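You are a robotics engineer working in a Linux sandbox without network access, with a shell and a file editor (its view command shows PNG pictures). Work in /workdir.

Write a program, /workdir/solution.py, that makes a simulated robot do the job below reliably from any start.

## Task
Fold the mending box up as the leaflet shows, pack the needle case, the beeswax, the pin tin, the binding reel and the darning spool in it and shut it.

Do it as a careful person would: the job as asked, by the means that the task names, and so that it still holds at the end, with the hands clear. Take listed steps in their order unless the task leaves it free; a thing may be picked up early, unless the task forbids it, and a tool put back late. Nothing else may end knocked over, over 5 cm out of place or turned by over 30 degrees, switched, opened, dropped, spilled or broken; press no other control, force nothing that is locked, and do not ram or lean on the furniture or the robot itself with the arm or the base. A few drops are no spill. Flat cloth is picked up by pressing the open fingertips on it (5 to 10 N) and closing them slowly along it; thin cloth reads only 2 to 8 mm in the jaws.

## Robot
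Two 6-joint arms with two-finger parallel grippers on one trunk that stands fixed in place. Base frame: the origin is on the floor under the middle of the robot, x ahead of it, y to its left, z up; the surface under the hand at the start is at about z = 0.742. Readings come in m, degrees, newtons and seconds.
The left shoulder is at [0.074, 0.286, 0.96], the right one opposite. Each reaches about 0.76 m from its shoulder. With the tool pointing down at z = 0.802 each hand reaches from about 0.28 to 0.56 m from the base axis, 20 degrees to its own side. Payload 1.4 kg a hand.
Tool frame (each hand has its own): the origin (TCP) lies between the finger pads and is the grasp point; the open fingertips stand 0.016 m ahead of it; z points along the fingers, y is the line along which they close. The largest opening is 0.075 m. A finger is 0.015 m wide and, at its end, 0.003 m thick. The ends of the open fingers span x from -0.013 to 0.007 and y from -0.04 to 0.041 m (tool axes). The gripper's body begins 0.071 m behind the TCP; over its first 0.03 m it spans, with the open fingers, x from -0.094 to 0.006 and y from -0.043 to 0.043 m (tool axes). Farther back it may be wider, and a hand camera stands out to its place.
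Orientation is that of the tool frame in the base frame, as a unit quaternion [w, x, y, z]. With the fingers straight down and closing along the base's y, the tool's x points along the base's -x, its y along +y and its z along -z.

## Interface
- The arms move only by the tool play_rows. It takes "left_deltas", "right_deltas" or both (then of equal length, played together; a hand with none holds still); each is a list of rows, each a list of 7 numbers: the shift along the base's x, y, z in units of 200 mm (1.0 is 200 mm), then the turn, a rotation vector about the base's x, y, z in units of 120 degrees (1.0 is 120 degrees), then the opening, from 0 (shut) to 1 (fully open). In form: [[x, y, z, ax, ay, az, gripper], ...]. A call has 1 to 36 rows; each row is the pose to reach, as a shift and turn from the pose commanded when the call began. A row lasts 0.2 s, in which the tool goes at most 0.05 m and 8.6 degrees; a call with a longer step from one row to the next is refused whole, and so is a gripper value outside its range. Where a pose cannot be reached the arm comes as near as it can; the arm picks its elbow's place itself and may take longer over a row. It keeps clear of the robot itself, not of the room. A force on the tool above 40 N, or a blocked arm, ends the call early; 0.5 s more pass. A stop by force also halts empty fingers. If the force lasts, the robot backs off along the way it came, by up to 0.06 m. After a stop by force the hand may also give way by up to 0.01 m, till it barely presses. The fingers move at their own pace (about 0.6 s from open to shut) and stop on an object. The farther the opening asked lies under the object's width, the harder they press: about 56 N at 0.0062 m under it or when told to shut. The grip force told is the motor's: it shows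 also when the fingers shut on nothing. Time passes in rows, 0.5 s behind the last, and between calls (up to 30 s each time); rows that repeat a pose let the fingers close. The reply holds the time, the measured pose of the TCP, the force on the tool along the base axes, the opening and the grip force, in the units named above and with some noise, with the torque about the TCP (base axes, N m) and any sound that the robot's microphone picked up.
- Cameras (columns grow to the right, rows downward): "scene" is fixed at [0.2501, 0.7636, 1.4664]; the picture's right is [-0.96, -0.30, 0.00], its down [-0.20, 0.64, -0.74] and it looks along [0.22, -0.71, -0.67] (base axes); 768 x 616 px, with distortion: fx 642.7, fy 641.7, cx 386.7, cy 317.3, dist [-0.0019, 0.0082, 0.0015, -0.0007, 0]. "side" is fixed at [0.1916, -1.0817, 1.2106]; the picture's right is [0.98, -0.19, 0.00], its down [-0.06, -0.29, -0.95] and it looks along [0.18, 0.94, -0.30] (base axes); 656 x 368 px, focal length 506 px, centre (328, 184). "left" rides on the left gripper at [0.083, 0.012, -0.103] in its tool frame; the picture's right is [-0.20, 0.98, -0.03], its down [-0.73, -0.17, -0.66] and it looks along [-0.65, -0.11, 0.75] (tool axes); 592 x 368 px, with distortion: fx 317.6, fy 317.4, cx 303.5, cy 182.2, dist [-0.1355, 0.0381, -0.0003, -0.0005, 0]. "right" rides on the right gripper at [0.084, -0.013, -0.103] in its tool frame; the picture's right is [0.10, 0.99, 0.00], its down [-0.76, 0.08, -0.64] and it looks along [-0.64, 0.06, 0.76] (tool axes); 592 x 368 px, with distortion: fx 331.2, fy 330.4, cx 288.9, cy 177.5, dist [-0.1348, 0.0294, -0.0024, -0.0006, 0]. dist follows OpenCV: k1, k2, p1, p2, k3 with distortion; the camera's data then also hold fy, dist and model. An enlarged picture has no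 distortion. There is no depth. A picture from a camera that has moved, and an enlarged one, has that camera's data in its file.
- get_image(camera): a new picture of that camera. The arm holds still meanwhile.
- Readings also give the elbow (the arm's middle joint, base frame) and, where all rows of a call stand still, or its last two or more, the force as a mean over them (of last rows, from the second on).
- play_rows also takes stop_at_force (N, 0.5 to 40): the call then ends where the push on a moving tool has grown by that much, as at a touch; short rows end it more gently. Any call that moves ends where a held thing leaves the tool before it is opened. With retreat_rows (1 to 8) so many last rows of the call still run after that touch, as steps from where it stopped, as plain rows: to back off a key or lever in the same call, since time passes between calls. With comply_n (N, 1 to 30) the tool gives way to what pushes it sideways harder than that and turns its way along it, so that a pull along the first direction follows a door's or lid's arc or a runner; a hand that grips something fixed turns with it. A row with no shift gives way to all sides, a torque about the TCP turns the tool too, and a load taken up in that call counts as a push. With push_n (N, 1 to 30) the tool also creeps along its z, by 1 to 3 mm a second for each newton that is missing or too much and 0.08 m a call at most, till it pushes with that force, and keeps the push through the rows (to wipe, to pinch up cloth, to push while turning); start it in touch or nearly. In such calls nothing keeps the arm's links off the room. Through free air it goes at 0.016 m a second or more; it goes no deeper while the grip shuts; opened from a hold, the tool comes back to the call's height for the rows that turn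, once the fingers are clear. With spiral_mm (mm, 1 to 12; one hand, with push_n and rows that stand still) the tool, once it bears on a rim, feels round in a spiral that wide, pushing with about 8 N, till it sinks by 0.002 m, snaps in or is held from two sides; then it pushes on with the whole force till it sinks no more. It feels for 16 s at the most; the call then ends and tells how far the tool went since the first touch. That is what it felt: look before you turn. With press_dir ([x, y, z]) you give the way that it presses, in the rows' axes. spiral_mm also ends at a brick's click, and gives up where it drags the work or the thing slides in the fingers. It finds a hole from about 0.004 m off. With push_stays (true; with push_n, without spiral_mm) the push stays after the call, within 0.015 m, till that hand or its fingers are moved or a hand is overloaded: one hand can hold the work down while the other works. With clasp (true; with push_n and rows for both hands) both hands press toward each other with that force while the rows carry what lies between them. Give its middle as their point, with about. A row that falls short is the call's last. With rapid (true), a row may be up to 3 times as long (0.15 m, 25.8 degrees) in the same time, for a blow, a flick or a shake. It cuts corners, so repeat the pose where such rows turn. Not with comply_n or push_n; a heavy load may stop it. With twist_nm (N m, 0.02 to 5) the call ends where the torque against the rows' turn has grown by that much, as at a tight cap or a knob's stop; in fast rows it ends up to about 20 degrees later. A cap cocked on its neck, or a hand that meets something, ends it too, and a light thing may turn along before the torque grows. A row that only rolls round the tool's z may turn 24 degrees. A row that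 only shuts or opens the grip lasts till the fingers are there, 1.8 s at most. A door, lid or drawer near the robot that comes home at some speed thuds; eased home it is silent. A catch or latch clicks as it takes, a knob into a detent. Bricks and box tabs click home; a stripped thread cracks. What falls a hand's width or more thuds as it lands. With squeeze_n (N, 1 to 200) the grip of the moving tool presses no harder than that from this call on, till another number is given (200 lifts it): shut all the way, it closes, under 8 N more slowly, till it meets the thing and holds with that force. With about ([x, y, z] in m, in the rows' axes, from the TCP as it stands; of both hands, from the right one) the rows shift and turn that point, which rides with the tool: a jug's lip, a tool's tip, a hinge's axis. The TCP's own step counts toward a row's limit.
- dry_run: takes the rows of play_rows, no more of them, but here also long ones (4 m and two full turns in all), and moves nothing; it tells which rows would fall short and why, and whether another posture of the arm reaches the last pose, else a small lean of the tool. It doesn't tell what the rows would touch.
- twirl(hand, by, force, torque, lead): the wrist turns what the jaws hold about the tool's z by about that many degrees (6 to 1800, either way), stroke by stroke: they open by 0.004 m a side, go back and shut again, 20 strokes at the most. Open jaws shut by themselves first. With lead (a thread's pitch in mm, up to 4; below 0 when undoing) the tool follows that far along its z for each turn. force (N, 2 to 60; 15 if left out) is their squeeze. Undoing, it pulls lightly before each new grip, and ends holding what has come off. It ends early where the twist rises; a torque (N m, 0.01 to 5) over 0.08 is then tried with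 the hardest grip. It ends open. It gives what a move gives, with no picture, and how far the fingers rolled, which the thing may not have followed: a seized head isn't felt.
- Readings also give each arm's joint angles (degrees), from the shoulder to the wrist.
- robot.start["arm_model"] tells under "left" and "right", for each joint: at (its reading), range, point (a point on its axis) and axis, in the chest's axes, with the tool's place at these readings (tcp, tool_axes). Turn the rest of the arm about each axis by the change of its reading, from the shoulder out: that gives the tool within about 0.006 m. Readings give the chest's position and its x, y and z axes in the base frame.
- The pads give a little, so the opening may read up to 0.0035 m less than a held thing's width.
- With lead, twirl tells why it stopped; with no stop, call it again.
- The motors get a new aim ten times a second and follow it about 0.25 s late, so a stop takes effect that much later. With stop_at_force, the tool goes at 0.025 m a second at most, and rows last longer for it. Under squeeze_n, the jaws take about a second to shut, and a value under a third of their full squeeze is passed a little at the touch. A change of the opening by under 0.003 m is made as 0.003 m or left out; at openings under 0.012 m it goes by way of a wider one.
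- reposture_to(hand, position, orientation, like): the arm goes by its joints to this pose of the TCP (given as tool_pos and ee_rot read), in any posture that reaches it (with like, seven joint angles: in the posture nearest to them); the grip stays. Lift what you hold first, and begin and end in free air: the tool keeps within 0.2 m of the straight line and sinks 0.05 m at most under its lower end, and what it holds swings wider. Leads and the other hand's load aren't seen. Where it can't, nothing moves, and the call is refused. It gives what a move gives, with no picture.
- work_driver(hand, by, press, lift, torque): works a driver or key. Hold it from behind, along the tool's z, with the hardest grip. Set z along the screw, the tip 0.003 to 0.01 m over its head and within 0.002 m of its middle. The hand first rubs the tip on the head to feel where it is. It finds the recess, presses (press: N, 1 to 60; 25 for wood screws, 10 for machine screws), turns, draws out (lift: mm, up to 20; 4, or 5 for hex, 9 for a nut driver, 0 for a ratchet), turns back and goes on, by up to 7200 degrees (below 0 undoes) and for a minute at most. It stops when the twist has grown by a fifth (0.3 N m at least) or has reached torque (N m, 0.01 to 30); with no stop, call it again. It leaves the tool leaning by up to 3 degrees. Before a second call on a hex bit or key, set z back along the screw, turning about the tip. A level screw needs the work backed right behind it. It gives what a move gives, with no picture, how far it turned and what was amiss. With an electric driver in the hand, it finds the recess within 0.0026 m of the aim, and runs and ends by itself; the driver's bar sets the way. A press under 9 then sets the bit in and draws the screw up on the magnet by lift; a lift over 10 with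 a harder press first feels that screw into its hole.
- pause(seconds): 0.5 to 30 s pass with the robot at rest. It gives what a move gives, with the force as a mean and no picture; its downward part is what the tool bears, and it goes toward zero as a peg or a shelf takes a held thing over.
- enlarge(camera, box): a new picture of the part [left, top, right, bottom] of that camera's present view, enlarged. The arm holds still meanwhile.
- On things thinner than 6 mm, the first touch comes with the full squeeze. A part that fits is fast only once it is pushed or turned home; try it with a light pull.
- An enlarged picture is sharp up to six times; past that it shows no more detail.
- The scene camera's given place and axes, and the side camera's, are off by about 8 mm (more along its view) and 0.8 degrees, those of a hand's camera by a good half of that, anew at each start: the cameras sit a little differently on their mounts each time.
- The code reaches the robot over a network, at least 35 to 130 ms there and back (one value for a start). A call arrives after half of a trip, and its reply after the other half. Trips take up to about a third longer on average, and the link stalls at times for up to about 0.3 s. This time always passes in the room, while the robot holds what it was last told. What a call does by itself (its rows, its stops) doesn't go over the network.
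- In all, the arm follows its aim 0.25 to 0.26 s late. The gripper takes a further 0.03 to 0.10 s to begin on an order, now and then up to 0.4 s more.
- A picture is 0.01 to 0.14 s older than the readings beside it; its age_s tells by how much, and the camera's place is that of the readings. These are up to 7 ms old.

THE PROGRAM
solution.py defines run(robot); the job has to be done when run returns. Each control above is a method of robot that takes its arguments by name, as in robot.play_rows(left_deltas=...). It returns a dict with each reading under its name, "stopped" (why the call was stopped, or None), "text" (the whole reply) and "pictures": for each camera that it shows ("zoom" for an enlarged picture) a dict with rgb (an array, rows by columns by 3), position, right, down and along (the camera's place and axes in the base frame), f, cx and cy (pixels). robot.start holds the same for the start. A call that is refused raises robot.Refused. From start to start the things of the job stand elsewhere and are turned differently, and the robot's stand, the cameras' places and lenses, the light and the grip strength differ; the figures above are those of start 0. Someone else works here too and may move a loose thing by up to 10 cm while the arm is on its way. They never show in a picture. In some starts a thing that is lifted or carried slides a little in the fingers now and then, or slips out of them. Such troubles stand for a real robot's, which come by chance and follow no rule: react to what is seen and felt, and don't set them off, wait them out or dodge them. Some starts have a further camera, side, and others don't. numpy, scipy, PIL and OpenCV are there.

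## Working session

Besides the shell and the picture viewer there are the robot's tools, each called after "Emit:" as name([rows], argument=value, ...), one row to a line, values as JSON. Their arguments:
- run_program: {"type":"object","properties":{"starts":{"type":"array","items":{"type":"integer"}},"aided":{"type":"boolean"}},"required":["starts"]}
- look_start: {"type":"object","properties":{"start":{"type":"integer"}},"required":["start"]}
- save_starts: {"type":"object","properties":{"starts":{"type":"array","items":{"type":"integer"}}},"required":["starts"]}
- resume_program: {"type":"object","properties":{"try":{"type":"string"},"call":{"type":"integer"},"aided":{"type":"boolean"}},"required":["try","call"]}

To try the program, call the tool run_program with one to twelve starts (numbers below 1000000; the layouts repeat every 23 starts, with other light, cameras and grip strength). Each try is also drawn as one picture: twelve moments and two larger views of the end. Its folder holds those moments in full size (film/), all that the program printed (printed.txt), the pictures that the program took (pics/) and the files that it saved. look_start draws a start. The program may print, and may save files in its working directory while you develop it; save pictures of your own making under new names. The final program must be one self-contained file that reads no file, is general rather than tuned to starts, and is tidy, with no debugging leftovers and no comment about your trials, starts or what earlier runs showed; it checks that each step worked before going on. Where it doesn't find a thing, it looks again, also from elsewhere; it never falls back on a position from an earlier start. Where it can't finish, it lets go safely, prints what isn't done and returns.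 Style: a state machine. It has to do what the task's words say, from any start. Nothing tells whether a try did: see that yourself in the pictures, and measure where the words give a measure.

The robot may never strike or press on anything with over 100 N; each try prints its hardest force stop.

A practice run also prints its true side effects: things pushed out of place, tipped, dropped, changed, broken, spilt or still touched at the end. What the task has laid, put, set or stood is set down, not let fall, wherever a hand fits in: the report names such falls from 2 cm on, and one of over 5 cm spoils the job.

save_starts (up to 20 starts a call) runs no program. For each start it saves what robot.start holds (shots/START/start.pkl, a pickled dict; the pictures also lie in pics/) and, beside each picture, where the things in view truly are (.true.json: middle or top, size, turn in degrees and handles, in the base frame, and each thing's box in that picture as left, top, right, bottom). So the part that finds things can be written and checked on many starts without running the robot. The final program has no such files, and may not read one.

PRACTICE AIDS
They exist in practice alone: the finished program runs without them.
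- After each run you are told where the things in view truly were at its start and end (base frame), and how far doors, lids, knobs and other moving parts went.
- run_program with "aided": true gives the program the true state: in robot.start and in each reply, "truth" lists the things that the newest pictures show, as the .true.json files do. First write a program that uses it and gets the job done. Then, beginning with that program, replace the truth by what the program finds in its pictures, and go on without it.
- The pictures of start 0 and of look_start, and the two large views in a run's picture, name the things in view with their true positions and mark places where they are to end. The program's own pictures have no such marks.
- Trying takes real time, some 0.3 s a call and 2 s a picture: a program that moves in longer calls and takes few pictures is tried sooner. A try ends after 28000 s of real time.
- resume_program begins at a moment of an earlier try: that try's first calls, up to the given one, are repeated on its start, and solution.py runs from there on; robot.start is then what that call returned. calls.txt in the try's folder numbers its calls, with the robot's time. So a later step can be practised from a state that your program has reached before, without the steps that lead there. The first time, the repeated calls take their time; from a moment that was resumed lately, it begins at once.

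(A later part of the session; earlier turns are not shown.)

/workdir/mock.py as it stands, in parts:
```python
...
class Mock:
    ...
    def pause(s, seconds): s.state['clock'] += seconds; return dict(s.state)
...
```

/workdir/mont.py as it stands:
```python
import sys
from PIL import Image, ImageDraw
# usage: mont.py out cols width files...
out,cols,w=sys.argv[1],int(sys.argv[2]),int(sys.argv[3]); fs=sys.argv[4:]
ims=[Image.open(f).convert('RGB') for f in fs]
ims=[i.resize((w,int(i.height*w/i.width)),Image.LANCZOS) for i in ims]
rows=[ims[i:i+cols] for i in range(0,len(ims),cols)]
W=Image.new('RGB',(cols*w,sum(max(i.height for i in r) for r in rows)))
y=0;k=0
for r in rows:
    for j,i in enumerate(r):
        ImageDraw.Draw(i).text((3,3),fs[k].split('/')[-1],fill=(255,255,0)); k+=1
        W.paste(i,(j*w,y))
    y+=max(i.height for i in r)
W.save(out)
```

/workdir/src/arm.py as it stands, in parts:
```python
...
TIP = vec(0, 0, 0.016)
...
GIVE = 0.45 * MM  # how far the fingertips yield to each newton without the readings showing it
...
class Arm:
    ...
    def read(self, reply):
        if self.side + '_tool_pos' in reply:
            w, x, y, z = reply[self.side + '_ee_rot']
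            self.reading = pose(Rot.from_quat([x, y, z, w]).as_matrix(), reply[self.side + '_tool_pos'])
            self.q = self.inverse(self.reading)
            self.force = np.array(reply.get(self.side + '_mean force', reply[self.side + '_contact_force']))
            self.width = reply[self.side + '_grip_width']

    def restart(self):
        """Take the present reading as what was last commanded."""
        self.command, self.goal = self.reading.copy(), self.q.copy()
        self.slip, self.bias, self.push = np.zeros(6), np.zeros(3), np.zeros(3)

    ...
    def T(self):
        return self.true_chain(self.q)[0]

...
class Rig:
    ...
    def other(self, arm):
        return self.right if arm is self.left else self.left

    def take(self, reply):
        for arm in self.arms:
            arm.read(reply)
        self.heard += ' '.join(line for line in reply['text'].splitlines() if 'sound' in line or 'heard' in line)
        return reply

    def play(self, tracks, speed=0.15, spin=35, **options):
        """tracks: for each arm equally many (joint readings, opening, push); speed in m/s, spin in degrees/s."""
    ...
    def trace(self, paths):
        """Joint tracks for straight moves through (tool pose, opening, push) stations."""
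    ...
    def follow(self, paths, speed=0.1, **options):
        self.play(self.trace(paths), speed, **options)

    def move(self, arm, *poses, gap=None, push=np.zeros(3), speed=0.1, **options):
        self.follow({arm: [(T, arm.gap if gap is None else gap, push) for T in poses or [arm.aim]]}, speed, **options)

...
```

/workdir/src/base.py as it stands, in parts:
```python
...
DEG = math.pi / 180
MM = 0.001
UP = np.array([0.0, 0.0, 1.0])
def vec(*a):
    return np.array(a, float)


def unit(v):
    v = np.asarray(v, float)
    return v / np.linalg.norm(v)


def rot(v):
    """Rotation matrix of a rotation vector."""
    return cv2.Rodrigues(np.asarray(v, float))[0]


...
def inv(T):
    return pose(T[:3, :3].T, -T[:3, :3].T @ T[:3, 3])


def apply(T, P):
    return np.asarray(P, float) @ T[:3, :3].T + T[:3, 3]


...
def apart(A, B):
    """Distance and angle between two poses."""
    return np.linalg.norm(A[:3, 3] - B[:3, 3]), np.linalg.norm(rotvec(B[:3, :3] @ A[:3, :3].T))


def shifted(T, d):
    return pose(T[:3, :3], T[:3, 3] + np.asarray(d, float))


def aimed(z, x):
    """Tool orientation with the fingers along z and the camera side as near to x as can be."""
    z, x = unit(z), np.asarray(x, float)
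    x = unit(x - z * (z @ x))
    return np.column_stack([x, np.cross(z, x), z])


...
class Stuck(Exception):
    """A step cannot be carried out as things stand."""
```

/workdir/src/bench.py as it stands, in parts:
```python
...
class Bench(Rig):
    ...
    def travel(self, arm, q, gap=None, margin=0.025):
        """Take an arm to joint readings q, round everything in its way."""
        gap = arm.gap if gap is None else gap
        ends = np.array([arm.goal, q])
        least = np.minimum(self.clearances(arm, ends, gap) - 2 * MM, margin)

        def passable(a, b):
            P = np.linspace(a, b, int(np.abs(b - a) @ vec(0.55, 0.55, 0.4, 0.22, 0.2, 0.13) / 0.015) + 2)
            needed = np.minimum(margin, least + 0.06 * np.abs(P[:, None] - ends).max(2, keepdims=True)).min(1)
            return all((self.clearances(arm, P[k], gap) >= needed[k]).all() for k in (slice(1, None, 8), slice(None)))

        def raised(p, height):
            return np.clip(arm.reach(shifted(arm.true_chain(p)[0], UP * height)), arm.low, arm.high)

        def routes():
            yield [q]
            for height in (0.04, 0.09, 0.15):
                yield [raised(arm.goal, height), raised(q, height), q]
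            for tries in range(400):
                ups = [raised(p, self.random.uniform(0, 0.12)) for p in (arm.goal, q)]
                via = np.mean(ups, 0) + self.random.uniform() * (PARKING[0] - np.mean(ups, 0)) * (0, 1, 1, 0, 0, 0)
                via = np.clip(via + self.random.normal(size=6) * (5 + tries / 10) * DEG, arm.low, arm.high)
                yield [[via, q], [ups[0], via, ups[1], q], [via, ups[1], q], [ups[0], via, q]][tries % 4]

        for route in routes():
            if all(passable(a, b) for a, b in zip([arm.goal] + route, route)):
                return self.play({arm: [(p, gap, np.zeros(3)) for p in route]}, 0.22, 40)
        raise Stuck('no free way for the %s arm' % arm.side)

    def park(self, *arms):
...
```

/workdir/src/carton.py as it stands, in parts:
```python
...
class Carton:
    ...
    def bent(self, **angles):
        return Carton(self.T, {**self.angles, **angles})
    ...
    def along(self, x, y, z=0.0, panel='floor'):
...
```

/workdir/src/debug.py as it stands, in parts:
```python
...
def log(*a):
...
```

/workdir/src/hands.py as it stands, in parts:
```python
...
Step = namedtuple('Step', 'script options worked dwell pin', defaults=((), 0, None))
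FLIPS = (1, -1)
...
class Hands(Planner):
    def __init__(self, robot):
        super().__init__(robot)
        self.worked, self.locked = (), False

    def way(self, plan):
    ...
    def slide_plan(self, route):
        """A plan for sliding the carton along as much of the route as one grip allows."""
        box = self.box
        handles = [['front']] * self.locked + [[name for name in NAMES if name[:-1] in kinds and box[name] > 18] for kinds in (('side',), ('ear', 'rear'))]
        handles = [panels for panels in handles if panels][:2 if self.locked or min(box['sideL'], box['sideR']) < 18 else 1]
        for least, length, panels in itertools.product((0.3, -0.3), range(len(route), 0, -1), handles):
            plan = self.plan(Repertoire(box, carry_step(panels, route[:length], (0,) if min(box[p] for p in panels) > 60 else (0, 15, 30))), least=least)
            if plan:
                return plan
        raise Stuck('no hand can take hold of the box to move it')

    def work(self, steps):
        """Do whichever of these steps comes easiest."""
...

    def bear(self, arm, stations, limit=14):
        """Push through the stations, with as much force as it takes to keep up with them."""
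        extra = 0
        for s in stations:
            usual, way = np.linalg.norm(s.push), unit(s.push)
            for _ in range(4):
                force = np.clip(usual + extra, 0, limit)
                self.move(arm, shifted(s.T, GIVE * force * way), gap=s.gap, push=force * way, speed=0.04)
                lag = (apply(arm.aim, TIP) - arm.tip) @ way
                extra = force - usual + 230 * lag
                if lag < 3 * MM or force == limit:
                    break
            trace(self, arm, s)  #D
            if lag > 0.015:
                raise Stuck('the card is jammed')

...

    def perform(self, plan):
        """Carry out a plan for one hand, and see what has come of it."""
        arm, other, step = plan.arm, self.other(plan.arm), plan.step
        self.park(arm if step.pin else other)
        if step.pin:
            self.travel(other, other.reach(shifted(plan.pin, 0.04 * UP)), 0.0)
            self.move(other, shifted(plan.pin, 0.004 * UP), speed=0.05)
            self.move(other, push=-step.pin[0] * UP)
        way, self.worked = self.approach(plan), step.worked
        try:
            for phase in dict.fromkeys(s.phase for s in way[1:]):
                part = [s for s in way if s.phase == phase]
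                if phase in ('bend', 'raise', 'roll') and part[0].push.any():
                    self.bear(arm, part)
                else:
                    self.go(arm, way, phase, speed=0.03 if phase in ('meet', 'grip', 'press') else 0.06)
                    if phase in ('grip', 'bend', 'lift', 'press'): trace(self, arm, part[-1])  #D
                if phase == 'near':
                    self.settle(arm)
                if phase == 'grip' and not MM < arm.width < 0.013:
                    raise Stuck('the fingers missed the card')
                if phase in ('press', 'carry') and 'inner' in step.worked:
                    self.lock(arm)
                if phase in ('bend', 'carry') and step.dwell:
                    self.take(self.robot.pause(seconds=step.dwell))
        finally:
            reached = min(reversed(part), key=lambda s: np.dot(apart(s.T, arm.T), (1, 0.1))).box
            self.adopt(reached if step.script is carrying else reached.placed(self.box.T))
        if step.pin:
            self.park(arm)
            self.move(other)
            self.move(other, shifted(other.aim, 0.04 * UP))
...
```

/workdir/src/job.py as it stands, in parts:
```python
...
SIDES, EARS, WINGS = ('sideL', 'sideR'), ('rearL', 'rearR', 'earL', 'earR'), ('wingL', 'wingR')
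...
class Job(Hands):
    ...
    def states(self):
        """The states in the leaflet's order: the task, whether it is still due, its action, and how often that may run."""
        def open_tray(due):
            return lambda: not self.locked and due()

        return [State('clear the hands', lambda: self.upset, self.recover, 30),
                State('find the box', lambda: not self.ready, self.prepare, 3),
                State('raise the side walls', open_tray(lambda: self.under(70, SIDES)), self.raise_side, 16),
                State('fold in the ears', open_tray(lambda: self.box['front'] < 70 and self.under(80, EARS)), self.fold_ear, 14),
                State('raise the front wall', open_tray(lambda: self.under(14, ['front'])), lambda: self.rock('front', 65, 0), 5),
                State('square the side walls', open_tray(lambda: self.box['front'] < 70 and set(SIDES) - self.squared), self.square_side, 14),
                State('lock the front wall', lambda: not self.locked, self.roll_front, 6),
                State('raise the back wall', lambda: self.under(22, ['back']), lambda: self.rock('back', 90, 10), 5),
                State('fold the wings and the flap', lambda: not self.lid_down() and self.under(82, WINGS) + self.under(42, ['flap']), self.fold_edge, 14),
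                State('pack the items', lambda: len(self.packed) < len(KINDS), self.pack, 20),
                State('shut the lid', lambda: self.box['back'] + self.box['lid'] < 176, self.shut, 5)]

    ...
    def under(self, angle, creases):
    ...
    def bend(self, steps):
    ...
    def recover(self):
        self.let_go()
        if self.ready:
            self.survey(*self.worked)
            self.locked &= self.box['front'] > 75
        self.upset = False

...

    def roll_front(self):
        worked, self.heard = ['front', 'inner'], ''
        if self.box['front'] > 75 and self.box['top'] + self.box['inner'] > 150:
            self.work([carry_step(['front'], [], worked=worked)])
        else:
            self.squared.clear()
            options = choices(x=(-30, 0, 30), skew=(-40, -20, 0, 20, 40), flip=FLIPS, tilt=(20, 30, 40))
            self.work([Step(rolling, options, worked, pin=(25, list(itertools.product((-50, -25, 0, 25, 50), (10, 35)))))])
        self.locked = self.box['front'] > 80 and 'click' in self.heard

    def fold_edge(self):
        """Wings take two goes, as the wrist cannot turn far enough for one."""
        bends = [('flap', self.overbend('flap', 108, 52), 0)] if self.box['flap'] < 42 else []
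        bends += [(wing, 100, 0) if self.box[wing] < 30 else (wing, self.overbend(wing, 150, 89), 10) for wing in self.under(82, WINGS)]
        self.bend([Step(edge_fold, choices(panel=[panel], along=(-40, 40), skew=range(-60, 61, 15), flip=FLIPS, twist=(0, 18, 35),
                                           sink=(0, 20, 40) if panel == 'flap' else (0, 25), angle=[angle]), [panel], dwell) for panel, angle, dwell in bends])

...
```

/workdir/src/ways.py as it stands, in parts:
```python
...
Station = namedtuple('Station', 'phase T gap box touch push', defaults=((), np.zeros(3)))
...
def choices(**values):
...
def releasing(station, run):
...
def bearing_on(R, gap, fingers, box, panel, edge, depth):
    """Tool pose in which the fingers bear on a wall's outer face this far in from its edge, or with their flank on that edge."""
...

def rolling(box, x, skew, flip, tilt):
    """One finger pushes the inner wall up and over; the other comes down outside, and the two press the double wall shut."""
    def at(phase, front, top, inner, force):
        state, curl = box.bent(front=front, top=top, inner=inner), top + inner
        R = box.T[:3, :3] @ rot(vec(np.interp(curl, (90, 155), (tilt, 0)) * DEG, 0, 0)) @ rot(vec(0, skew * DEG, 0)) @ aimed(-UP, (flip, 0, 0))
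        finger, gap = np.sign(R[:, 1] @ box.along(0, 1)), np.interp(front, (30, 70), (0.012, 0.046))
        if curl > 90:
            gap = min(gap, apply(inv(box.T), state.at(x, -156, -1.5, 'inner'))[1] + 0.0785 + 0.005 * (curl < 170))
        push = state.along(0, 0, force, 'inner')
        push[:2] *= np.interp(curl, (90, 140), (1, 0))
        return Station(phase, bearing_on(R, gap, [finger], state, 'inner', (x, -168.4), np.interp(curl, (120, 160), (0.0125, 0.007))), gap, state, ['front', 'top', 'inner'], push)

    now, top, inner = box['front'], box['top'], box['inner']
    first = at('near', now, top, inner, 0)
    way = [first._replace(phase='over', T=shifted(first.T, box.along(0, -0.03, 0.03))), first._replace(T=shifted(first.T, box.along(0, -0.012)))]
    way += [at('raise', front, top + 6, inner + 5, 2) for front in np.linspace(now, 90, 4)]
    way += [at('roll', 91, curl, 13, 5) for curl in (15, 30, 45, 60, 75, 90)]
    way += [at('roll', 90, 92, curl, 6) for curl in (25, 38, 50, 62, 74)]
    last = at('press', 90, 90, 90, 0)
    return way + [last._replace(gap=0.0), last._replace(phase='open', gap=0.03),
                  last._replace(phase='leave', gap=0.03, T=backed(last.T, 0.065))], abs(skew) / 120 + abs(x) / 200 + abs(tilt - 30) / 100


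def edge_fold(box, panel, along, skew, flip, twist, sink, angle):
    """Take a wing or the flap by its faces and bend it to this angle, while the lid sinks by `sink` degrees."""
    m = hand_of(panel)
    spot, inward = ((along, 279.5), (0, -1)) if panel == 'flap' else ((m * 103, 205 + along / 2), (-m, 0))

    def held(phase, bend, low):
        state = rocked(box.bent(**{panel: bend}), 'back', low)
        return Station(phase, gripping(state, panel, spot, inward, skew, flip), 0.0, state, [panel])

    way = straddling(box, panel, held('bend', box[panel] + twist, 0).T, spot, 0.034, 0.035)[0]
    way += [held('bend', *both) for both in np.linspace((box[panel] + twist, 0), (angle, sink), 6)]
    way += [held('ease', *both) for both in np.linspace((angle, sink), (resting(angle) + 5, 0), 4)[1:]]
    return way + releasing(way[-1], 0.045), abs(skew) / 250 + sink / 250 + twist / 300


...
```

```bash
cd /workdir; python3 - <<'E'
p='/workdir/src/ways.py'; s=open(p).read()
old=s[s.index("def rolling("):s.index("def edge_fold(")]
new='''def rolling(box, x, skew, flip, tilt):
    """One finger pushes the inner wall up and over, both press the double wall shut, and the first drags its tabs down into the floor."""
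    def posture(curl):
        R = box.T[:3, :3] @ rot(vec(np.interp(curl, (90, 155), (tilt, 0)) * DEG, 0, 0)) @ rot(vec(0, skew * DEG, 0)) @ aimed(-UP, (flip, 0, 0))
        return R, np.sign(R[:, 1] @ box.along(0, 1))

    def at(phase, front, top, inner, force):
        state, curl = box.bent(front=front, top=top, inner=inner), top + inner
        (R, finger), gap = posture(curl), np.interp(front, (30, 70), (0.012, 0.046))
        depth = np.interp(curl, (120, 160), (12.5, 7))
        if curl > 90:
            gap = min(gap, apply(inv(box.T), state.at(x, depth - 168.4, -1.5, 'inner'))[1] + 0.0785 + 0.004 * (curl < 170))
        push = state.along(0, 0, force, 'inner')
        push[:2] *= np.interp(curl, (90, 140), (1, 0))
        return Station(phase, bearing_on(R, gap, [finger], state, 'inner', (x, -168.4), depth * MM), gap, state, touch, push)

    def raising(phase, front, force):
        """A wall that has been rolled before stays curled; then the outer finger raises it."""
        if curled < 70:
            return at(phase, front, box['top'] + 3 * force, box['inner'] + 2.5 * force, force)
        (R, finger), state = posture(0), box.bent(front=front)
        return Station(phase, bearing_on(R, 0.06, [-finger], state, 'front', (x, -119.8), 0.009), 0.06, state, touch, state.along(0, 0, 2.5 * force, 'front'))

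    touch, curled = ['front', 'top', 'inner'], box['top'] + box['inner']
    first = raising('near', box['front'], 0)
    way = [first._replace(phase='over', T=shifted(first.T, box.along(0, -0.03, 0.03))), first._replace(T=shifted(first.T, box.along(0, -0.012)))]
    way += [raising('raise', front, 2) for front in np.linspace(box['front'], 90, 4)]
    way += [at('roll', 91, top, 13, 5) for top in (15, 30, 45, 60, 75, 90) if top + 13 > curled]
    way += [at('roll', 90, 92, inner, 6) for inner in (25, 38, 50, 62, 74)]
    last = at('press', 90, 90, 90, 0)._replace(gap=0.0, touch=touch + ['floor'])
    way += [last] + [last._replace(phase='lock', gap=0.015, push=box.along(0, -max(12, force - 3), -force)) for force in (4, 10, 15, 20)]
    return way + releasing(last, 0.07), abs(skew) / 120 + abs(x) / 200 + abs(tilt - 30) / 100


'''
s=s.replace(old,new); open(p,'w').write(s)

p='/workdir/src/hands.py'; s=open(p).read()
old=s[s.index("    def bear("):s.index("    def perform(")]
new='''    def bear(self, arm, stations):
        """Push through the stations, with as much force as it takes to keep up with them."""
        extra = 0
        for s in stations:
            usual, way = np.linalg.norm(s.push), unit(s.push)
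            for _ in range(4):
                force = usual + np.clip(extra, -usual, 5)
                self.move(arm, shifted(s.T, GIVE * force * way), gap=s.gap, push=force * way, speed=0.04)
                lag = apply(arm.aim, TIP) - arm.tip
                extra = force - usual + 230 * lag @ way
                if lag @ way < 3 * MM or force == usual + 5:
                    break
            trace(self, arm, s)  #D
            if lag @ way > 0.003 and np.linalg.norm(lag) > 0.018:
                raise Stuck('the card is jammed')

    def lock(self, arm, stations):
        """Work the pinched double wall shut over the floor, then drag it down until its tabs click. The other hand holds against it."""
        def strain(s):
            counter = pinning - 0.5 * s.push * (1, 1, 0)
            self.follow({arm: [(shifted(s.T, GIVE * s.push), s.gap, s.push)], other: [(other.aim, 0.0, counter)]})
            self.take(self.robot.pause(seconds=0.8))

        other, self.heard = self.other(arm), ''
        pinning = other.push
        for down in (2, -10, 12, -10, 12, 0):
            strain(stations[0]._replace(gap=0.0, push=self.box.along(0, -15, -down)))
            if arm.width < 0.011:
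                break
        if not 0.006 < arm.width < 0.011:
            raise Stuck('the double wall does not close')
        for s in stations:
            if 'click' not in self.heard:
                strain(s)
                trace(self, arm, s)  #D
        strain(stations[0]._replace(push=np.zeros(3)))

'''
s=s.replace(old,new)
s=s.replace("""                    self.bear(arm, part)
                else:""","""                    self.bear(arm, part)
                elif phase == 'lock':
                    self.lock(arm, part)
                else:""")
s=s.replace("""                if phase == 'grip' and not MM < arm.width < 0.013:
""","""                if phase in ('grip', 'press') and not MM < arm.width < (0.013 if phase == 'grip' else 0.028):
""")
s=s.replace("""                if phase in ('press', 'carry') and 'inner' in step.worked:
                    self.lock(arm)
""","")
s=s.replace("[['front']] * self.locked +","[['front'] if self.locked else []] +")
open(p,'w').write(s)

p='/workdir/src/job.py'; s=open(p).read()
old=s[s.index("    def roll_front("):s.index("    def fold_edge(")]
new='''    def roll_front(self):
        """The narrow top cannot be told from the inner wall by sight, but it is always the first to bend."""
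        curl = self.box['top'] + self.box['inner']
        top = min(0.9 * curl, 56)
        self.box = self.box.bent(top=top, inner=curl - top)
        self.squared.clear()
        options = choices(x=(-30, 0, 30), skew=(-40, -20, 0, 20, 40), flip=FLIPS, tilt=(20, 30, 40))
        self.work([Step(rolling, options, ['front', 'inner'], pin=(25, list(itertools.product((-50, -25, 0, 25, 50), (10, 35)))))])

'''
s=s.replace(old,new).replace("            self.locked &= self.box['front'] > 75\n","")
s=s.replace("open_tray(lambda: self.box['front'] < 70 and self.under(80, EARS))","open_tray(lambda: self.under(80, EARS))").replace("open_tray(lambda: self.box['front'] < 70 and set(SIDES)","open_tray(lambda: set(SIDES)")
open(p,'w').write(s)
p='/workdir/src/hands.py'; s=open(p).read()
s=s.replace("""        self.worked, self.locked = (), False
""","""        self.worked = ()

    @property
    def locked(self):
        """Without its tabs in the floor the front wall springs open."""
        return self.box['front'] > 78 and self.box['top'] + self.box['inner'] > 160
""")
open(p,'w').write(s)
p='/workdir/src/bench.py'; s=open(p).read()
s=s.replace("""        for route in routes():
            if all(passable(a, b) for a, b in zip([arm.goal] + route, route)):
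                return self.play({arm: [(p, gap, np.zeros(3)) for p in route]}, 0.22, 40)
        raise Stuck('no free way for the %s arm' % arm.side)
""","""        route = next((route for route in routes() if all(passable(a, b) for a, b in zip([arm.goal] + route, route))), None)
        if route is None:
            raise Stuck('no free way for the %s arm' % arm.side)
        self.play({arm: [(p, gap, np.zeros(3)) for p in route]}, 0.22, 40)
        if np.greater(apart(arm.T, arm.aim), (0.008, 2 * DEG)).any():
            log('   astray', arm.side, np.divide(apart(arm.T, arm.aim), (MM, DEG)), arm.bias / MM)  #D
            self.take(self.robot.pause(seconds=0.5))
            arm.restart()
            self.play({arm: [(q, gap, np.zeros(3))]})
""")
open(p,'w').write(s)
E
cat src/watch.py src/things.py
```

```text
# ---------------------------------------------------------------------------------------------
# Looking: calibration on the flat blank, then keeping track of the carton and the items
# ---------------------------------------------------------------------------------------------


class Watcher(Bench):
    def all_balls(self):
        return np.vstack([arm.balls(arm.q, arm.width) for arm in self.arms])

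    def hand_shot(self, arm):
        pic = self.robot.get_image(camera=arm.side)['pictures'][arm.side]
        return Shot(pic, arm.camera(arm.q), self.all_balls(), (0.25 * DEG, MM), self.white.get(arm.side))

    def fixed_shot(self, camera, points=None):
        """A fixed camera's picture, enlarged round the points if there are any."""
        view = self.fixed[camera]
        if points is None:
            pic = self.robot.get_image(camera=camera)['pictures'][camera]
        else:
            U, size = np.nan_to_num(view.project(points)), vec(view.w, view.h)
            half = size * np.clip(((np.ptp(U, axis=0) + 30) / size).max(), 0.2, 0.95) / 2
            middle = np.clip((U.max(0) + U.min(0)) / 2, half, size - half)
            pic = self.robot.enlarge(camera=camera, box=[int(v) for v in (*(middle - half), *(middle + half))])['pictures']['zoom']
        return Shot(pic, view.T, self.all_balls(), (0.05 * DEG, MM), self.white.get(camera))

    def register(self, camera):
        """Find a fixed camera's true pose from the flat blank. Tells whether it sees enough of it."""
        for points in (None, self.box.outline()):
            shot = self.fixed_shot(camera, points)
            shot.slack = np.repeat((0.8 * DEG, 20 * MM), 3)
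            if points is None:
                shot.T = shot.swing_onto(self.box, 3)
            _, (self.fixed[camera].T,), found, _ = fit(self.box, [shot])
        count, part = share(found)
        log('register', camera, count, part)  #D
        if count > 100 and part > 0.7:
            self.white[camera] = shot.card_colour(self.box)
        return camera in self.white

    def find_blank(self):
        """Find the flat blank, and with it the table's height and the fixed cameras' true poses."""
        for _ in PARKING:
            self.park(*self.arms)
            for camera in sorted(self.fixed):
                shot = self.fixed_shot(camera)
                shot.slack = np.repeat((0.8 * DEG, 8 * MM), 3)
                box, _, found, _ = fit(search_blank(shot, self.table), [shot], place=(0, 0, 0.1, 0.03, 0.03, 0.008), radii=(8, 6, 4, 3, 2))
                count, part = share(found)
                log('blank', camera, count, part)  #D
                if count > 120 and part > 0.7:
                    self.box, self.table = box, box.T[2, 3] - THICK / 2
                    self.fixed = {name: view for name, view in self.fixed.items() if self.register(name)}
                    return
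            for arm in self.arms:
                arm.parking.append(arm.parking.pop(0))
        raise Stuck('the flat box is nowhere to be seen')

    def refind_blank(self):
        """Follow the flat blank with a fixed camera; returns how far it has moved."""
        before = self.box
        shot = self.fixed_shot(min(self.fixed), before.outline())
        box, _, found, _ = fit(before, [shot], place=(0, 0, 0.1, 0.03, 0.03, 0), radii=(14, 8, 5, 3, 2))
        if share(found)[1] < 0.8:
            shot = self.fixed_shot(min(self.fixed))
            box, _, found, _ = fit(search_blank(shot, before.T[2, 3]), [shot], place=(0, 0, 0.1, 0.03, 0.03, 0))
        if share(found)[0] < 60 or share(found)[1] < 0.65:
            return None
        self.box = box
        return np.linalg.norm(box.outline() - before.outline(), axis=1).max()

    def telling_postures(self, arm, count):
        """Postures whose pictures of the blank together tell most about the arm's errors."""
        lens, nudges, offers = Shot(self.lenses[arm.side]), np.diag(ERROR_SPREAD) * 0.01, []
        lens.dark[:] = 0
        back = inv(self.box.T)
        tries = self.random.uniform(vec(-35, 0, 40, -15, 50, -110), vec(85, 80, 140, 82, 130, 110), (60000, 6)) * DEG
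        others = self.other(arm).balls(self.other(arm).goal, OPEN)
        for q, T in zip(tries, arm.chain(tries)[0]):
            x, y, z = apply(back, T[:3, 3])
            short = np.linalg.norm((T[:3, 3] - arm.base)[:2]) - np.linalg.norm((self.box.T[:3, 3] - arm.base)[:2])
            if not 0.075 < z < 0.2 or T[2, 2] > -0.6 or math.hypot(x, y) > 0.27 or short > 0.09:
                continue
            lens.balls = arm.balls(q, OPEN)
            index, flat, U, n, _ = lens.edges(self.box, arm.camera(q))
            if len(U) < 130 or min(self.room(arm, lens.balls), ball_gap(lens.balls, others)) < 0.03:
                continue
            P, tip = self.box.carry(index, flat), apply(arm.true_chain(q)[0], TIP)
            J = np.nan_to_num([((lens.project(P, arm.camera(q, arm.errors + d)) - U) * n).sum(1) * 100 for d in nudges])
            K = np.array([apply(arm.true_chain(q, arm.errors + d)[0], TIP) - tip for d in nudges])
            offers.append((q, J @ J.T / 30, K @ K.T))
            if len(offers) == 120:
                break
        if len(offers) < count:
            raise Stuck('the %s camera gets no good view of the box' % arm.side)
        known, weight, chosen = np.eye(len(nudges)), sum(o[2] for o in offers), []
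        for _ in range(count):
            q, gain, _ = offers.pop(int(np.argmin([np.trace(np.linalg.solve(known + o[1], weight)) for o in offers])))
            known = known + gain
            chosen.append(q)
        return sorted(chosen, key=lambda q: q[5])

    def sight(self, arm, q):
        """Go to a posture and find the blank's edges in the hand camera's picture."""
        self.travel(arm, q, OPEN)
        shot = self.hand_shot(arm)
        shot.slack = np.repeat((3 * DEG, 15 * MM), 3)
        shot.T = shot.swing_onto(self.box, 8)
        found, = fit(self.box, [shot], radii=(12, 8, 5, 3, 2)).found
        count, part = share([found])
        if count > 60 and part > 0.75:
            return arm.q.copy(), shot, self.box, {key: value[found['good']][::2] for key, value in found.items()}

    def calibrate(self, arm):
        """Find the errors of an arm's readings and of its camera's mount, with the blank as the target. Gives the shots."""
        def misses(x, sightings):
            return [shot.misses(box, arm.camera(q, ERROR_USUAL + x * ERROR_SPREAD), found) for q, shot, box, found in sightings]

        def solve(sightings):
            x = least_squares(lambda x: np.r_[np.concatenate(misses(x, sightings)) / 3, x], np.zeros(len(ERROR_USUAL))).x
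            return x, np.array([np.sqrt((r ** 2).mean()) for r in misses(x, sightings)])

        sightings = []
        for count in (11, 8, 8):
            for q in self.telling_postures(arm, count):
                seen = self.sight(arm, q)
                if seen is None or solve(sightings + [seen])[1].max() > 1.5:
                    self.refind_blank()
                    seen = self.sight(arm, q)
                if seen:
                    x, rms = solve(sightings + [seen])
                    if rms.max() < 2:
                        sightings.append(seen)
                        arm.errors = ERROR_USUAL + x * ERROR_SPREAD
            self.park(arm)
            if (self.refind_blank() or 0) > 2 * MM:
                sightings, arm.errors = [], ERROR_USUAL.copy()
            if len(sightings) >= 9:
                log('cal', arm.side, len(sightings), rms, arm.errors[:8] / DEG, arm.errors[8:11] / MM, arm.errors[11:14] / DEG, arm.errors[14:17] / MM)  #D
                self.white[arm.side] = np.median([shot.card_colour(box) for _, shot, box, _ in sightings], 0)
                for q, shot, box, _ in sightings:
                    shot.T, shot.white = arm.camera(q), shot.card_colour(box)
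                return [shot for _, shot, _, _ in sightings]
        raise Stuck('the %s arm could not be calibrated' % arm.side)

    def view_from(self, point, distance, bearing=None):
        """A list with a hand camera's shot of the point, or an empty one where neither hand can see it."""
        for arm in sorted(self.arms, key=lambda arm: np.linalg.norm(arm.base - point - (0 if bearing is None else 0.2 * level_axes(bearing)[0]))):
            self.park(self.other(arm))
            q = self.vantage(arm, point, distance, bearing)
            if q is not None:
                self.travel(arm, q, OPEN)
                return [self.hand_shot(arm)]
        return []

    def views_of(self, points, margin):
        around = points[:, None] + margin * np.vstack([np.eye(3), -np.eye(3)[:2]])
        return [self.fixed_shot(camera, around.reshape(-1, 3)) for camera in self.fixed]

    def map_ground(self, shots):
        self.ground = Ground(self.box, shots)
        self.spot_items(KINDS, shots)
        self.ground.mark_board(self.items.values())

    def level(self, point):
        """The height of whatever an item at this point would stand on; None where there can be none."""
        if self.contains(point):
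            return self.table + THICK
        if lookup(self.ground.edge, point) > 0 and min(np.linalg.norm((point - arm.base)[:2]) for arm in self.arms) < 0.75:
            return self.table + BOARD * (lookup(self.ground.taken, point) < 0.008)

    def spot_items(self, names, shots):
        """Look for these items in the shots; returns the names of those that are not there."""
        missing = []
        for name in names:
            known = [self.items[name]] if name in self.items else self.items.values()
            item = find_item(name, shots, self.table, self.level, np.mean([k.T[:3, 3] for k in known], 0) if known else None)
            item = check_item(self, name, item, shots)  #D
            if item:
                self.items[name] = item
            else:
                missing.append(name)
        self.mind()
        return missing

    def seek_items(self, names):
        """Look for these items from one place after another; returns the names of those that stay unseen."""
        self.park(*self.arms)
        last = np.array([item.T[:3, 3] for name, item in self.items.items() if name in names or len(self.items) < len(KINDS)] or [vec(0.45, -0.1, self.table)])
        names = self.spot_items(names, self.views_of(last, 0.11))
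        for point, distance, bearing in ((None, 0.22, None), (None, 0.3, math.pi), (self.box.at(0, 0), 0.28, None), (vec(0.4, 0, self.table), 0.4, None)):
            for name in list(names)[:None if point is None else 1]:
                if name in names:
                    there = self.items[name].T[:3, 3] if name in self.items else last.mean(0)
                    names = self.spot_items(names, self.view_from(there if point is None else point, distance, bearing))
        return names

    def survey(self, *worked):
        """Find the carton with the arms out of the way, looking from more sides while it or a crease just worked is in doubt."""
        self.park(*self.arms)
        guess, extra = self.box, []
        shots = self.views_of(guess.outline(), 0.04)
        for bearing, reach, turn in ((None, 0.14, 40), (-2.0, 0.14, 40), (2.0, 0.2, 180), (math.pi, 0, 0), (None, 0, 0)):
            result = find_carton(guess, shots + extra, 0.032, 12, worked)
            if share(result.found)[1] < 0.7 and reach:
                wide = self.views_of(guess.outline(), reach) + extra
                moved = search_place(guess, wide, reach, turn)
                if np.dot(apart(moved.T, result.box.T), (1, 0.1)) > 0.01 and credit(moved, wide).sum() > credit(guess.placed(result.box.T), wide).sum():
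                    guess, shots = moved, self.views_of(moved.outline(), 0.04)
                    result = find_carton(guess, shots + extra, 0.012, 4, worked)
            count, part = share(result.found)
            unsure = [name for name in NAMES[1:] if in_doubt(result, name, name in worked)]
            check_box(self, result, shots + extra, guess, worked, unsure)  #D
            if count > 120 and part > 0.7 and result.doubt['floor'] < 1.5 and not unsure or len(extra) == 4:
                break
            extra += self.view_from(result.box.outline()[EDGE_OF == NAMES.index(unsure[0])].mean(0) if unsure else result.box.at(0, 40), 0.28, bearing)
        if count < 80 or part < 0.5:
            raise Stuck('the box is not to be made out')
        self.adopt(result.box)
        mend_box(self)  #D

    def glance(self, *arms):
        """Make sure, with the hands at the work, that the carton has stayed where it was."""
        shots = self.views_of(self.box.outline(), 0.02) + [self.hand_shot(arm) for arm in arms]
        result = fit(self.box, shots, (0, 0, 0.02, 0.003, 0.003, 0), dict.fromkeys(NAMES[1:], 0.5), (6, 4, 3, 2))
        count, part = share(result.found)
        check_box(self, result, shots, self.box, 'glance', [])  #D
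        if count > 50 and part > 0.55:
            self.adopt(result.box)
        elif sum(len(f['good']) for f in result.found) > 100 and part < 0.45:
            raise Stuck('the box has been moved')


# ---------------------------------------------------------------------------------------------
# The table and the things on it
# ---------------------------------------------------------------------------------------------

CELL, CORNER = 5 * MM, vec(0, -0.6)
CELLS = np.moveaxis(np.mgrid[:200, :290], 0, -1) * CELL + CORNER
BOARD, TALL = 9 * MM, 0.35


def distances(cells):
    """How far each cell is from the marked ones; below 0 among them."""
    return (ndimage.distance_transform_edt(~cells) - ndimage.distance_transform_edt(cells)) * CELL if cells.any() else np.ones(cells.shape)


def lookup(field, P):
    i, j = np.moveaxis(np.clip(np.round((P[..., :2] - CORNER) / CELL), 0, np.subtract(field.shape, 1)).astype(int), -1, 0)
    return field[i, j]


class Ground:
    """Maps of the distance to the table's edge, to the board and to whatever else stands about."""

    def __init__(self, blank=None, shots=()):
        self.edge = self.taken = self.board = self.tall = np.ones(CELLS.shape[:2])
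        if shots:
            self.map(blank, shots)

    def map(self, blank, shots):
        """The table is what has the tint that is seen beside the flat blank."""
        P = np.dstack([CELLS, np.full(CELLS.shape[:2], blank.T[2, 3])])
        off = panel_gaps(blank.stack, np.dstack([P, 0 * P[..., 0]])).min(-1)
        votes, weights = np.zeros((2,) + off.shape)
        for shot in shots:
            steep = (shot.T[2, 3] - P[..., 2]) / np.linalg.norm(shot.T[:3, 3] - P, axis=2)
            shown = shot.shows(P.reshape(-1, 3), shot.T).reshape(off.shape) & (steep > 0.25)
            L = np.log((sample(shot.colour, shot.project(P)) + 5) / (shot.white + 5))
            warmth, beside = L[..., 0] - L[..., 2], shown & (off > 0.015) & (off < 0.05)
            if beside.sum() > 300:
                warmth /= np.percentile(warmth[beside], 60)
                votes += shown * steep ** 3 * ((warmth > 0.5) & (warmth < 2.2))
                weights += shown * steep ** 3
        bare = ndimage.binary_propagation(off < 0.012, mask=ndimage.binary_opening((votes > 0.5 * weights) | (off < 0.012), iterations=3))
        top = cv2.fillConvexPoly(np.zeros(off.shape, np.uint8), cv2.convexHull(cv2.findNonZero(bare.astype(np.uint8))), 1) > 0
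        self.edge = distances(~top)
        self.taken = self.tall = distances(ndimage.binary_opening((weights > 0) & ~bare & ((self.edge > 0.015) | (CELLS[..., 0] > 0.55)), iterations=3))

    def mark_board(self, items):
        """What the items stand on is the board, which is low."""
        far = cdist(CELLS.reshape(-1, 2), [(9, 9)] + [item.T[:2, 3] for item in items]).min(1).reshape(self.taken.shape)
        board = ndimage.binary_propagation(far < 0.035, mask=(self.taken < 0) & (self.edge > 0.015) & (far < 0.2))
        self.board, self.tall = distances(board), distances((self.taken < 0) & ~board)


# A mark is a part known by its colour: its width and its two ends as parts of the size, its hues and its least saturation.
Mark = namedtuple('Mark', 'width low high hues saturation')
Kind = namedtuple('Kind', 'size round marks')
LABEL, THREAD = Mark(0.72, 1, 1, None, None), Mark(0.93, 0.1, 0.9, (-26, 16), 0.3)
KINDS = {'needle case': Kind((50, 30, 18), False, [Mark(1, 0, 1, (98, 182), 0.22)]),
         'beeswax': Kind((45, 28.5, 20.5), False, [Mark(0.94, 0.05, 0.95, (26, 58), 0.42)]),
         'pin tin': Kind((38, 38, 21), True, [Mark(0.98, 0.65, 1, (187, 243), 0.32)]),
         'binding reel': Kind((38, 38, 20), True, [LABEL]),
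         'darning spool': Kind((30, 30, 30), True, [Mark(0.98, 0, 1, (-26, 46), 0.22), THREAD])}
COMPASS = level_axes(np.arange(16) * math.pi / 8)[0][:, :2]


class Item:
    """A thing to pack: the pose of the middle of its foot, and its size in m."""

    def __init__(self, name, T, scale=1.0):
        self.name, self.round, self.T, self.scale = name, KINDS[name].round, T, scale
        self.size = vec(*KINDS[name].size) * MM * scale

    def placed(self, T):
        return Item(self.name, T, self.scale)

    def prism(self, ring, heights):
        return apply(self.T, np.vstack([np.c_[ring, np.full(len(ring), z)] for z in heights]))

    def ring(self):
        return COMPASS if self.round else COMPASS / np.abs(COMPASS).max(1, keepdims=True)

    @cached_property
    def balls(self):
        P = self.prism(self.ring() * (self.size[:2] / 2 - 4 * MM), np.linspace(4 * MM, self.size[2] - 4 * MM, 3))
        return np.c_[P, np.full(len(P), 5 * MM)]

    def extents(self, shot, mark):
        """How far the mark reaches in the picture in each direction of the compass."""
        ring = self.ring()
        if mark is THREAD:
            x, y, _ = apply(inv(self.T), shot.T[:3, 3])
            ring = level_axes(math.atan2(y, x) + np.linspace(-1.3, 1.3, 11))[0][:, :2]
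        U = shot.project(self.prism(ring * self.size[:2] * mark.width / 2, vec(mark.low, mark.high) * self.size[2]))
        return np.nan_to_num(U @ COMPASS.T).max(0)


def patches(shot, mark, density):
    """The extents of each patch that has the mark's colour; `density` is in pixels per m."""
    hue, saturation, value = cv2.split(cv2.cvtColor((shot.colour / shot.white).astype(np.float32), cv2.COLOR_RGB2HSV))
    if mark is LABEL:
        around = cv2.morphologyEx(value, cv2.MORPH_OPEN, np.ones((int(0.05 * density),) * 2))
        peak = cv2.dilate(value, np.ones((int(0.008 * density) | 1,) * 2))
        masks = [(2 * value > peak + around) & (peak > 2 * around) & (around < 0.55) & (saturation < 0.25)]
    else:
        tinted = ((hue - mark.hues[0]) % 360 < np.ptp(mark.hues)) & (value > 0.08)
        masks = [tinted & (saturation > mark.saturation + more) for more in (0, 0.1, 0.2)]
    found = []
    for mask in masks:
        mask = cv2.morphologyEx(cv2.morphologyEx(mask.astype(np.uint8), cv2.MORPH_CLOSE, np.ones((3, 3))), cv2.MORPH_OPEN, np.ones((3, 3)))
        outlines = cv2.findContours(mask, cv2.RETR_LIST, cv2.CHAIN_APPROX_SIMPLE)[0]
        found += [(c[:, 0] @ COMPASS.T).max(0) + 0.6 for c in outlines if -cv2.contourArea(c, True) > max(12, (0.008 * density) ** 2)]
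    return found


def find_item(name, shots, table, level, near=None):
    """An item as the shots show it, or None. `level` gives the height of whatever lies under a point, or None off the table."""
    def fitted(sightings, place, yaw):
        def model(x):
            return Item(name, pose(rot(UP * x[3]), place + x[:3] * MM), 1 + 0.04 * x[4])

        def misses(x):
            item = model(x)
            off = [(item.extents(shot, mark) - seen) / (density * MM + 0.5) for shot, mark, seen, density in sightings]
            return np.r_[np.concatenate(off), x[2] / 1.5, 2 * x[4], x[3] * 50 * kind.round]

        result = least_squares(misses, vec(0, 0, 0, yaw, 0), method='lm', max_nfev=60)
        return np.sqrt((result.fun ** 2).mean()), model(result.x), sightings

    def agreeing(item):
        return list({s[0]: s for _, other, (s,) in reversed(offers) if apart(item.T, other.T)[0] < 0.015}.values())

    def doubt(offer):
        return offer[0] - 0.5 * len(agreeing(offer[1])) + (near is not None and min(4 * np.linalg.norm(offer[1].T[:3, 3] - near), 1))

    kind, offers = KINDS[name], []
    for shot, mark in itertools.product(shots, kind.marks):
        eye = shot.T[:3, 3]
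        drop = eye[2] - table - BOARD - kind.size[2] * MM * (mark.low + mark.high) / 2
        for seen in patches(shot, mark, shot.f[0] * max(-shot.rays([shot.w / 2, shot.h / 2])[0, 2], 0.3) / drop):
            ray = shot.rays(seen @ COMPASS / 8)[0]
            place = eye + ray * drop / max(-ray[2], 0.05)
            density = shot.f[0] / np.linalg.norm(place - eye)
            if level(place) and 0.5 < 2 * seen.mean() / density / (kind.size[0] * MM) < 2:
                offers += [fitted([(shot, mark, seen, density)], vec(*place[:2], level(place)), yaw) for yaw in ((0,) if kind.round else (0, 1, 2))]
    offers = sorted((offer for offer in offers if offer[0] < 1.5), key=lambda offer: offer[0])
    if offers:
        best = min(offers, key=doubt)[1]
        r = fitted(agreeing(best), best.T[:3, 3], heading(best.T)); r[1].note = '%d/%.1f' % (len(r[2]), r[0]); return r[1]  #D
        return fitted(agreeing(best), best.T[:3, 3], heading(best.T))[1]  File "<stdin>", line 112
    ""","""        self.worked = ()
        ^^^^^^^^^^^^^^^^^^^^^^^^^^^
SyntaxError: invalid syntax. Perhaps you forgot a comma?
```

```bash
cd /workdir; python3 mont.py pics/m.png 4 450 runs/044_start92/ground.png runs/044_start95/ground.png runs/044_start99/ground.png runs/044_start113/ground.png; cut -c1-200 runs/044_start92/log.txt | head -14;  cut -c1-200 runs/044_start113/log.txt | head -20
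```

```text
[3 6s] blank scene 446 1.0
[5 6s] register scene 444 1.0
[7 6s] register side 467 1.0
[32 52s] cal left 11 [0.48 0.88 0.65 0.7  0.54 0.4  1.2  1.12 0.48 1.07 0.79] [ 0.34  0.55  0.27  2.24 -0.25 -2.66 -0.05 -1.16] [-1.47 18.2   2.12] [-0.05 -0.06 -0.04] [3.64 2.63 3.78]
[65 100s] cal right 11 [0.65 1.61 0.62 0.46 0.37 0.44 1.06 0.33 1.2  0.35 0.52] [-0.58  1.77 -0.34 -2.43 -0.84  0.69  0.09 -1.52] [-25.21  16.76   7.26] [ 0.17 -0.09 -0.07] [ 0.79 -0.41 -4.28]
[78 116s] items 5
[78 116s] SAVED raise_side
[78 116s] place [  0.38   0.16 -22.5 ] -0.8 0.0 0.04
[78 116s] STUCK raise the side walls there is no place for the box where the hands can work on it
[78 116s] SAVED clear_hands
[80 150s] STUCK clear the hands no free way for the left arm
[82 155s] STUCK clear the hands no free way for the left arm
[84 161s] STUCK clear the hands no free way for the left arm
[86 166s] STUCK clear the hands no free way for the left arm
[3 4s] blank scene 402 1.0
[5 4s] register scene 418 1.0
[7 4s] register side 393 1.0
[32 48s] cal left 11 [0.25 0.45 0.33 0.5  0.28 0.33 0.54 0.42 0.41 0.33 0.39] [-0.31  0.47  0.04 -0.21  0.33 -1.22 -0.08 -1.19] [-7.46  7.26 -5.99] [ 0.18 -0.59 -0.38] [ 0.95  3.54 -1.03]
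[65 92s] cal right 11 [1.44 1.53 0.85 1.46 0.5  0.64 0.98 0.83 0.47 0.5  0.4 ] [ 1.08  1.24 -0.07 -3.5   2.36  1.97 -0.1  -1.07] [-16.1    9.43  -0.21] [ 0.09 -0.5  -0.43] [ 1.26 -0.35 -9.4 ]
[78 112s] items 5
[78 112s] SAVED raise_side
[81 140s] == ear_lift left ear=rearL flip=1 follow=0.35 0.86
[85 142s]   glance 712 0.99 ERR 0.3mm 0.0 
[90 148s]     . lift err [-1.54  1.96 -1.71] F 3.5 w 30.4 rearL=63/68
[97 162s]   survey (0.300 0.336 -86) rearL=29 781 0.98 ERR 0.6mm 0.3 
[97 162s] place [  0.3    0.32 -60.  ] 0.65 3.41 0.04
[97 162s] STUCK raise the side walls no hand can take hold of the box to move it
[97 162s] SAVED clear_hands
[99 162s]   survey (0.300 0.336 -86) rearL=29 781 0.98 ERR 0.6mm 0.3 
[99 162s] place [  0.3    0.32 -60.  ] 0.65 3.41 0.04
```

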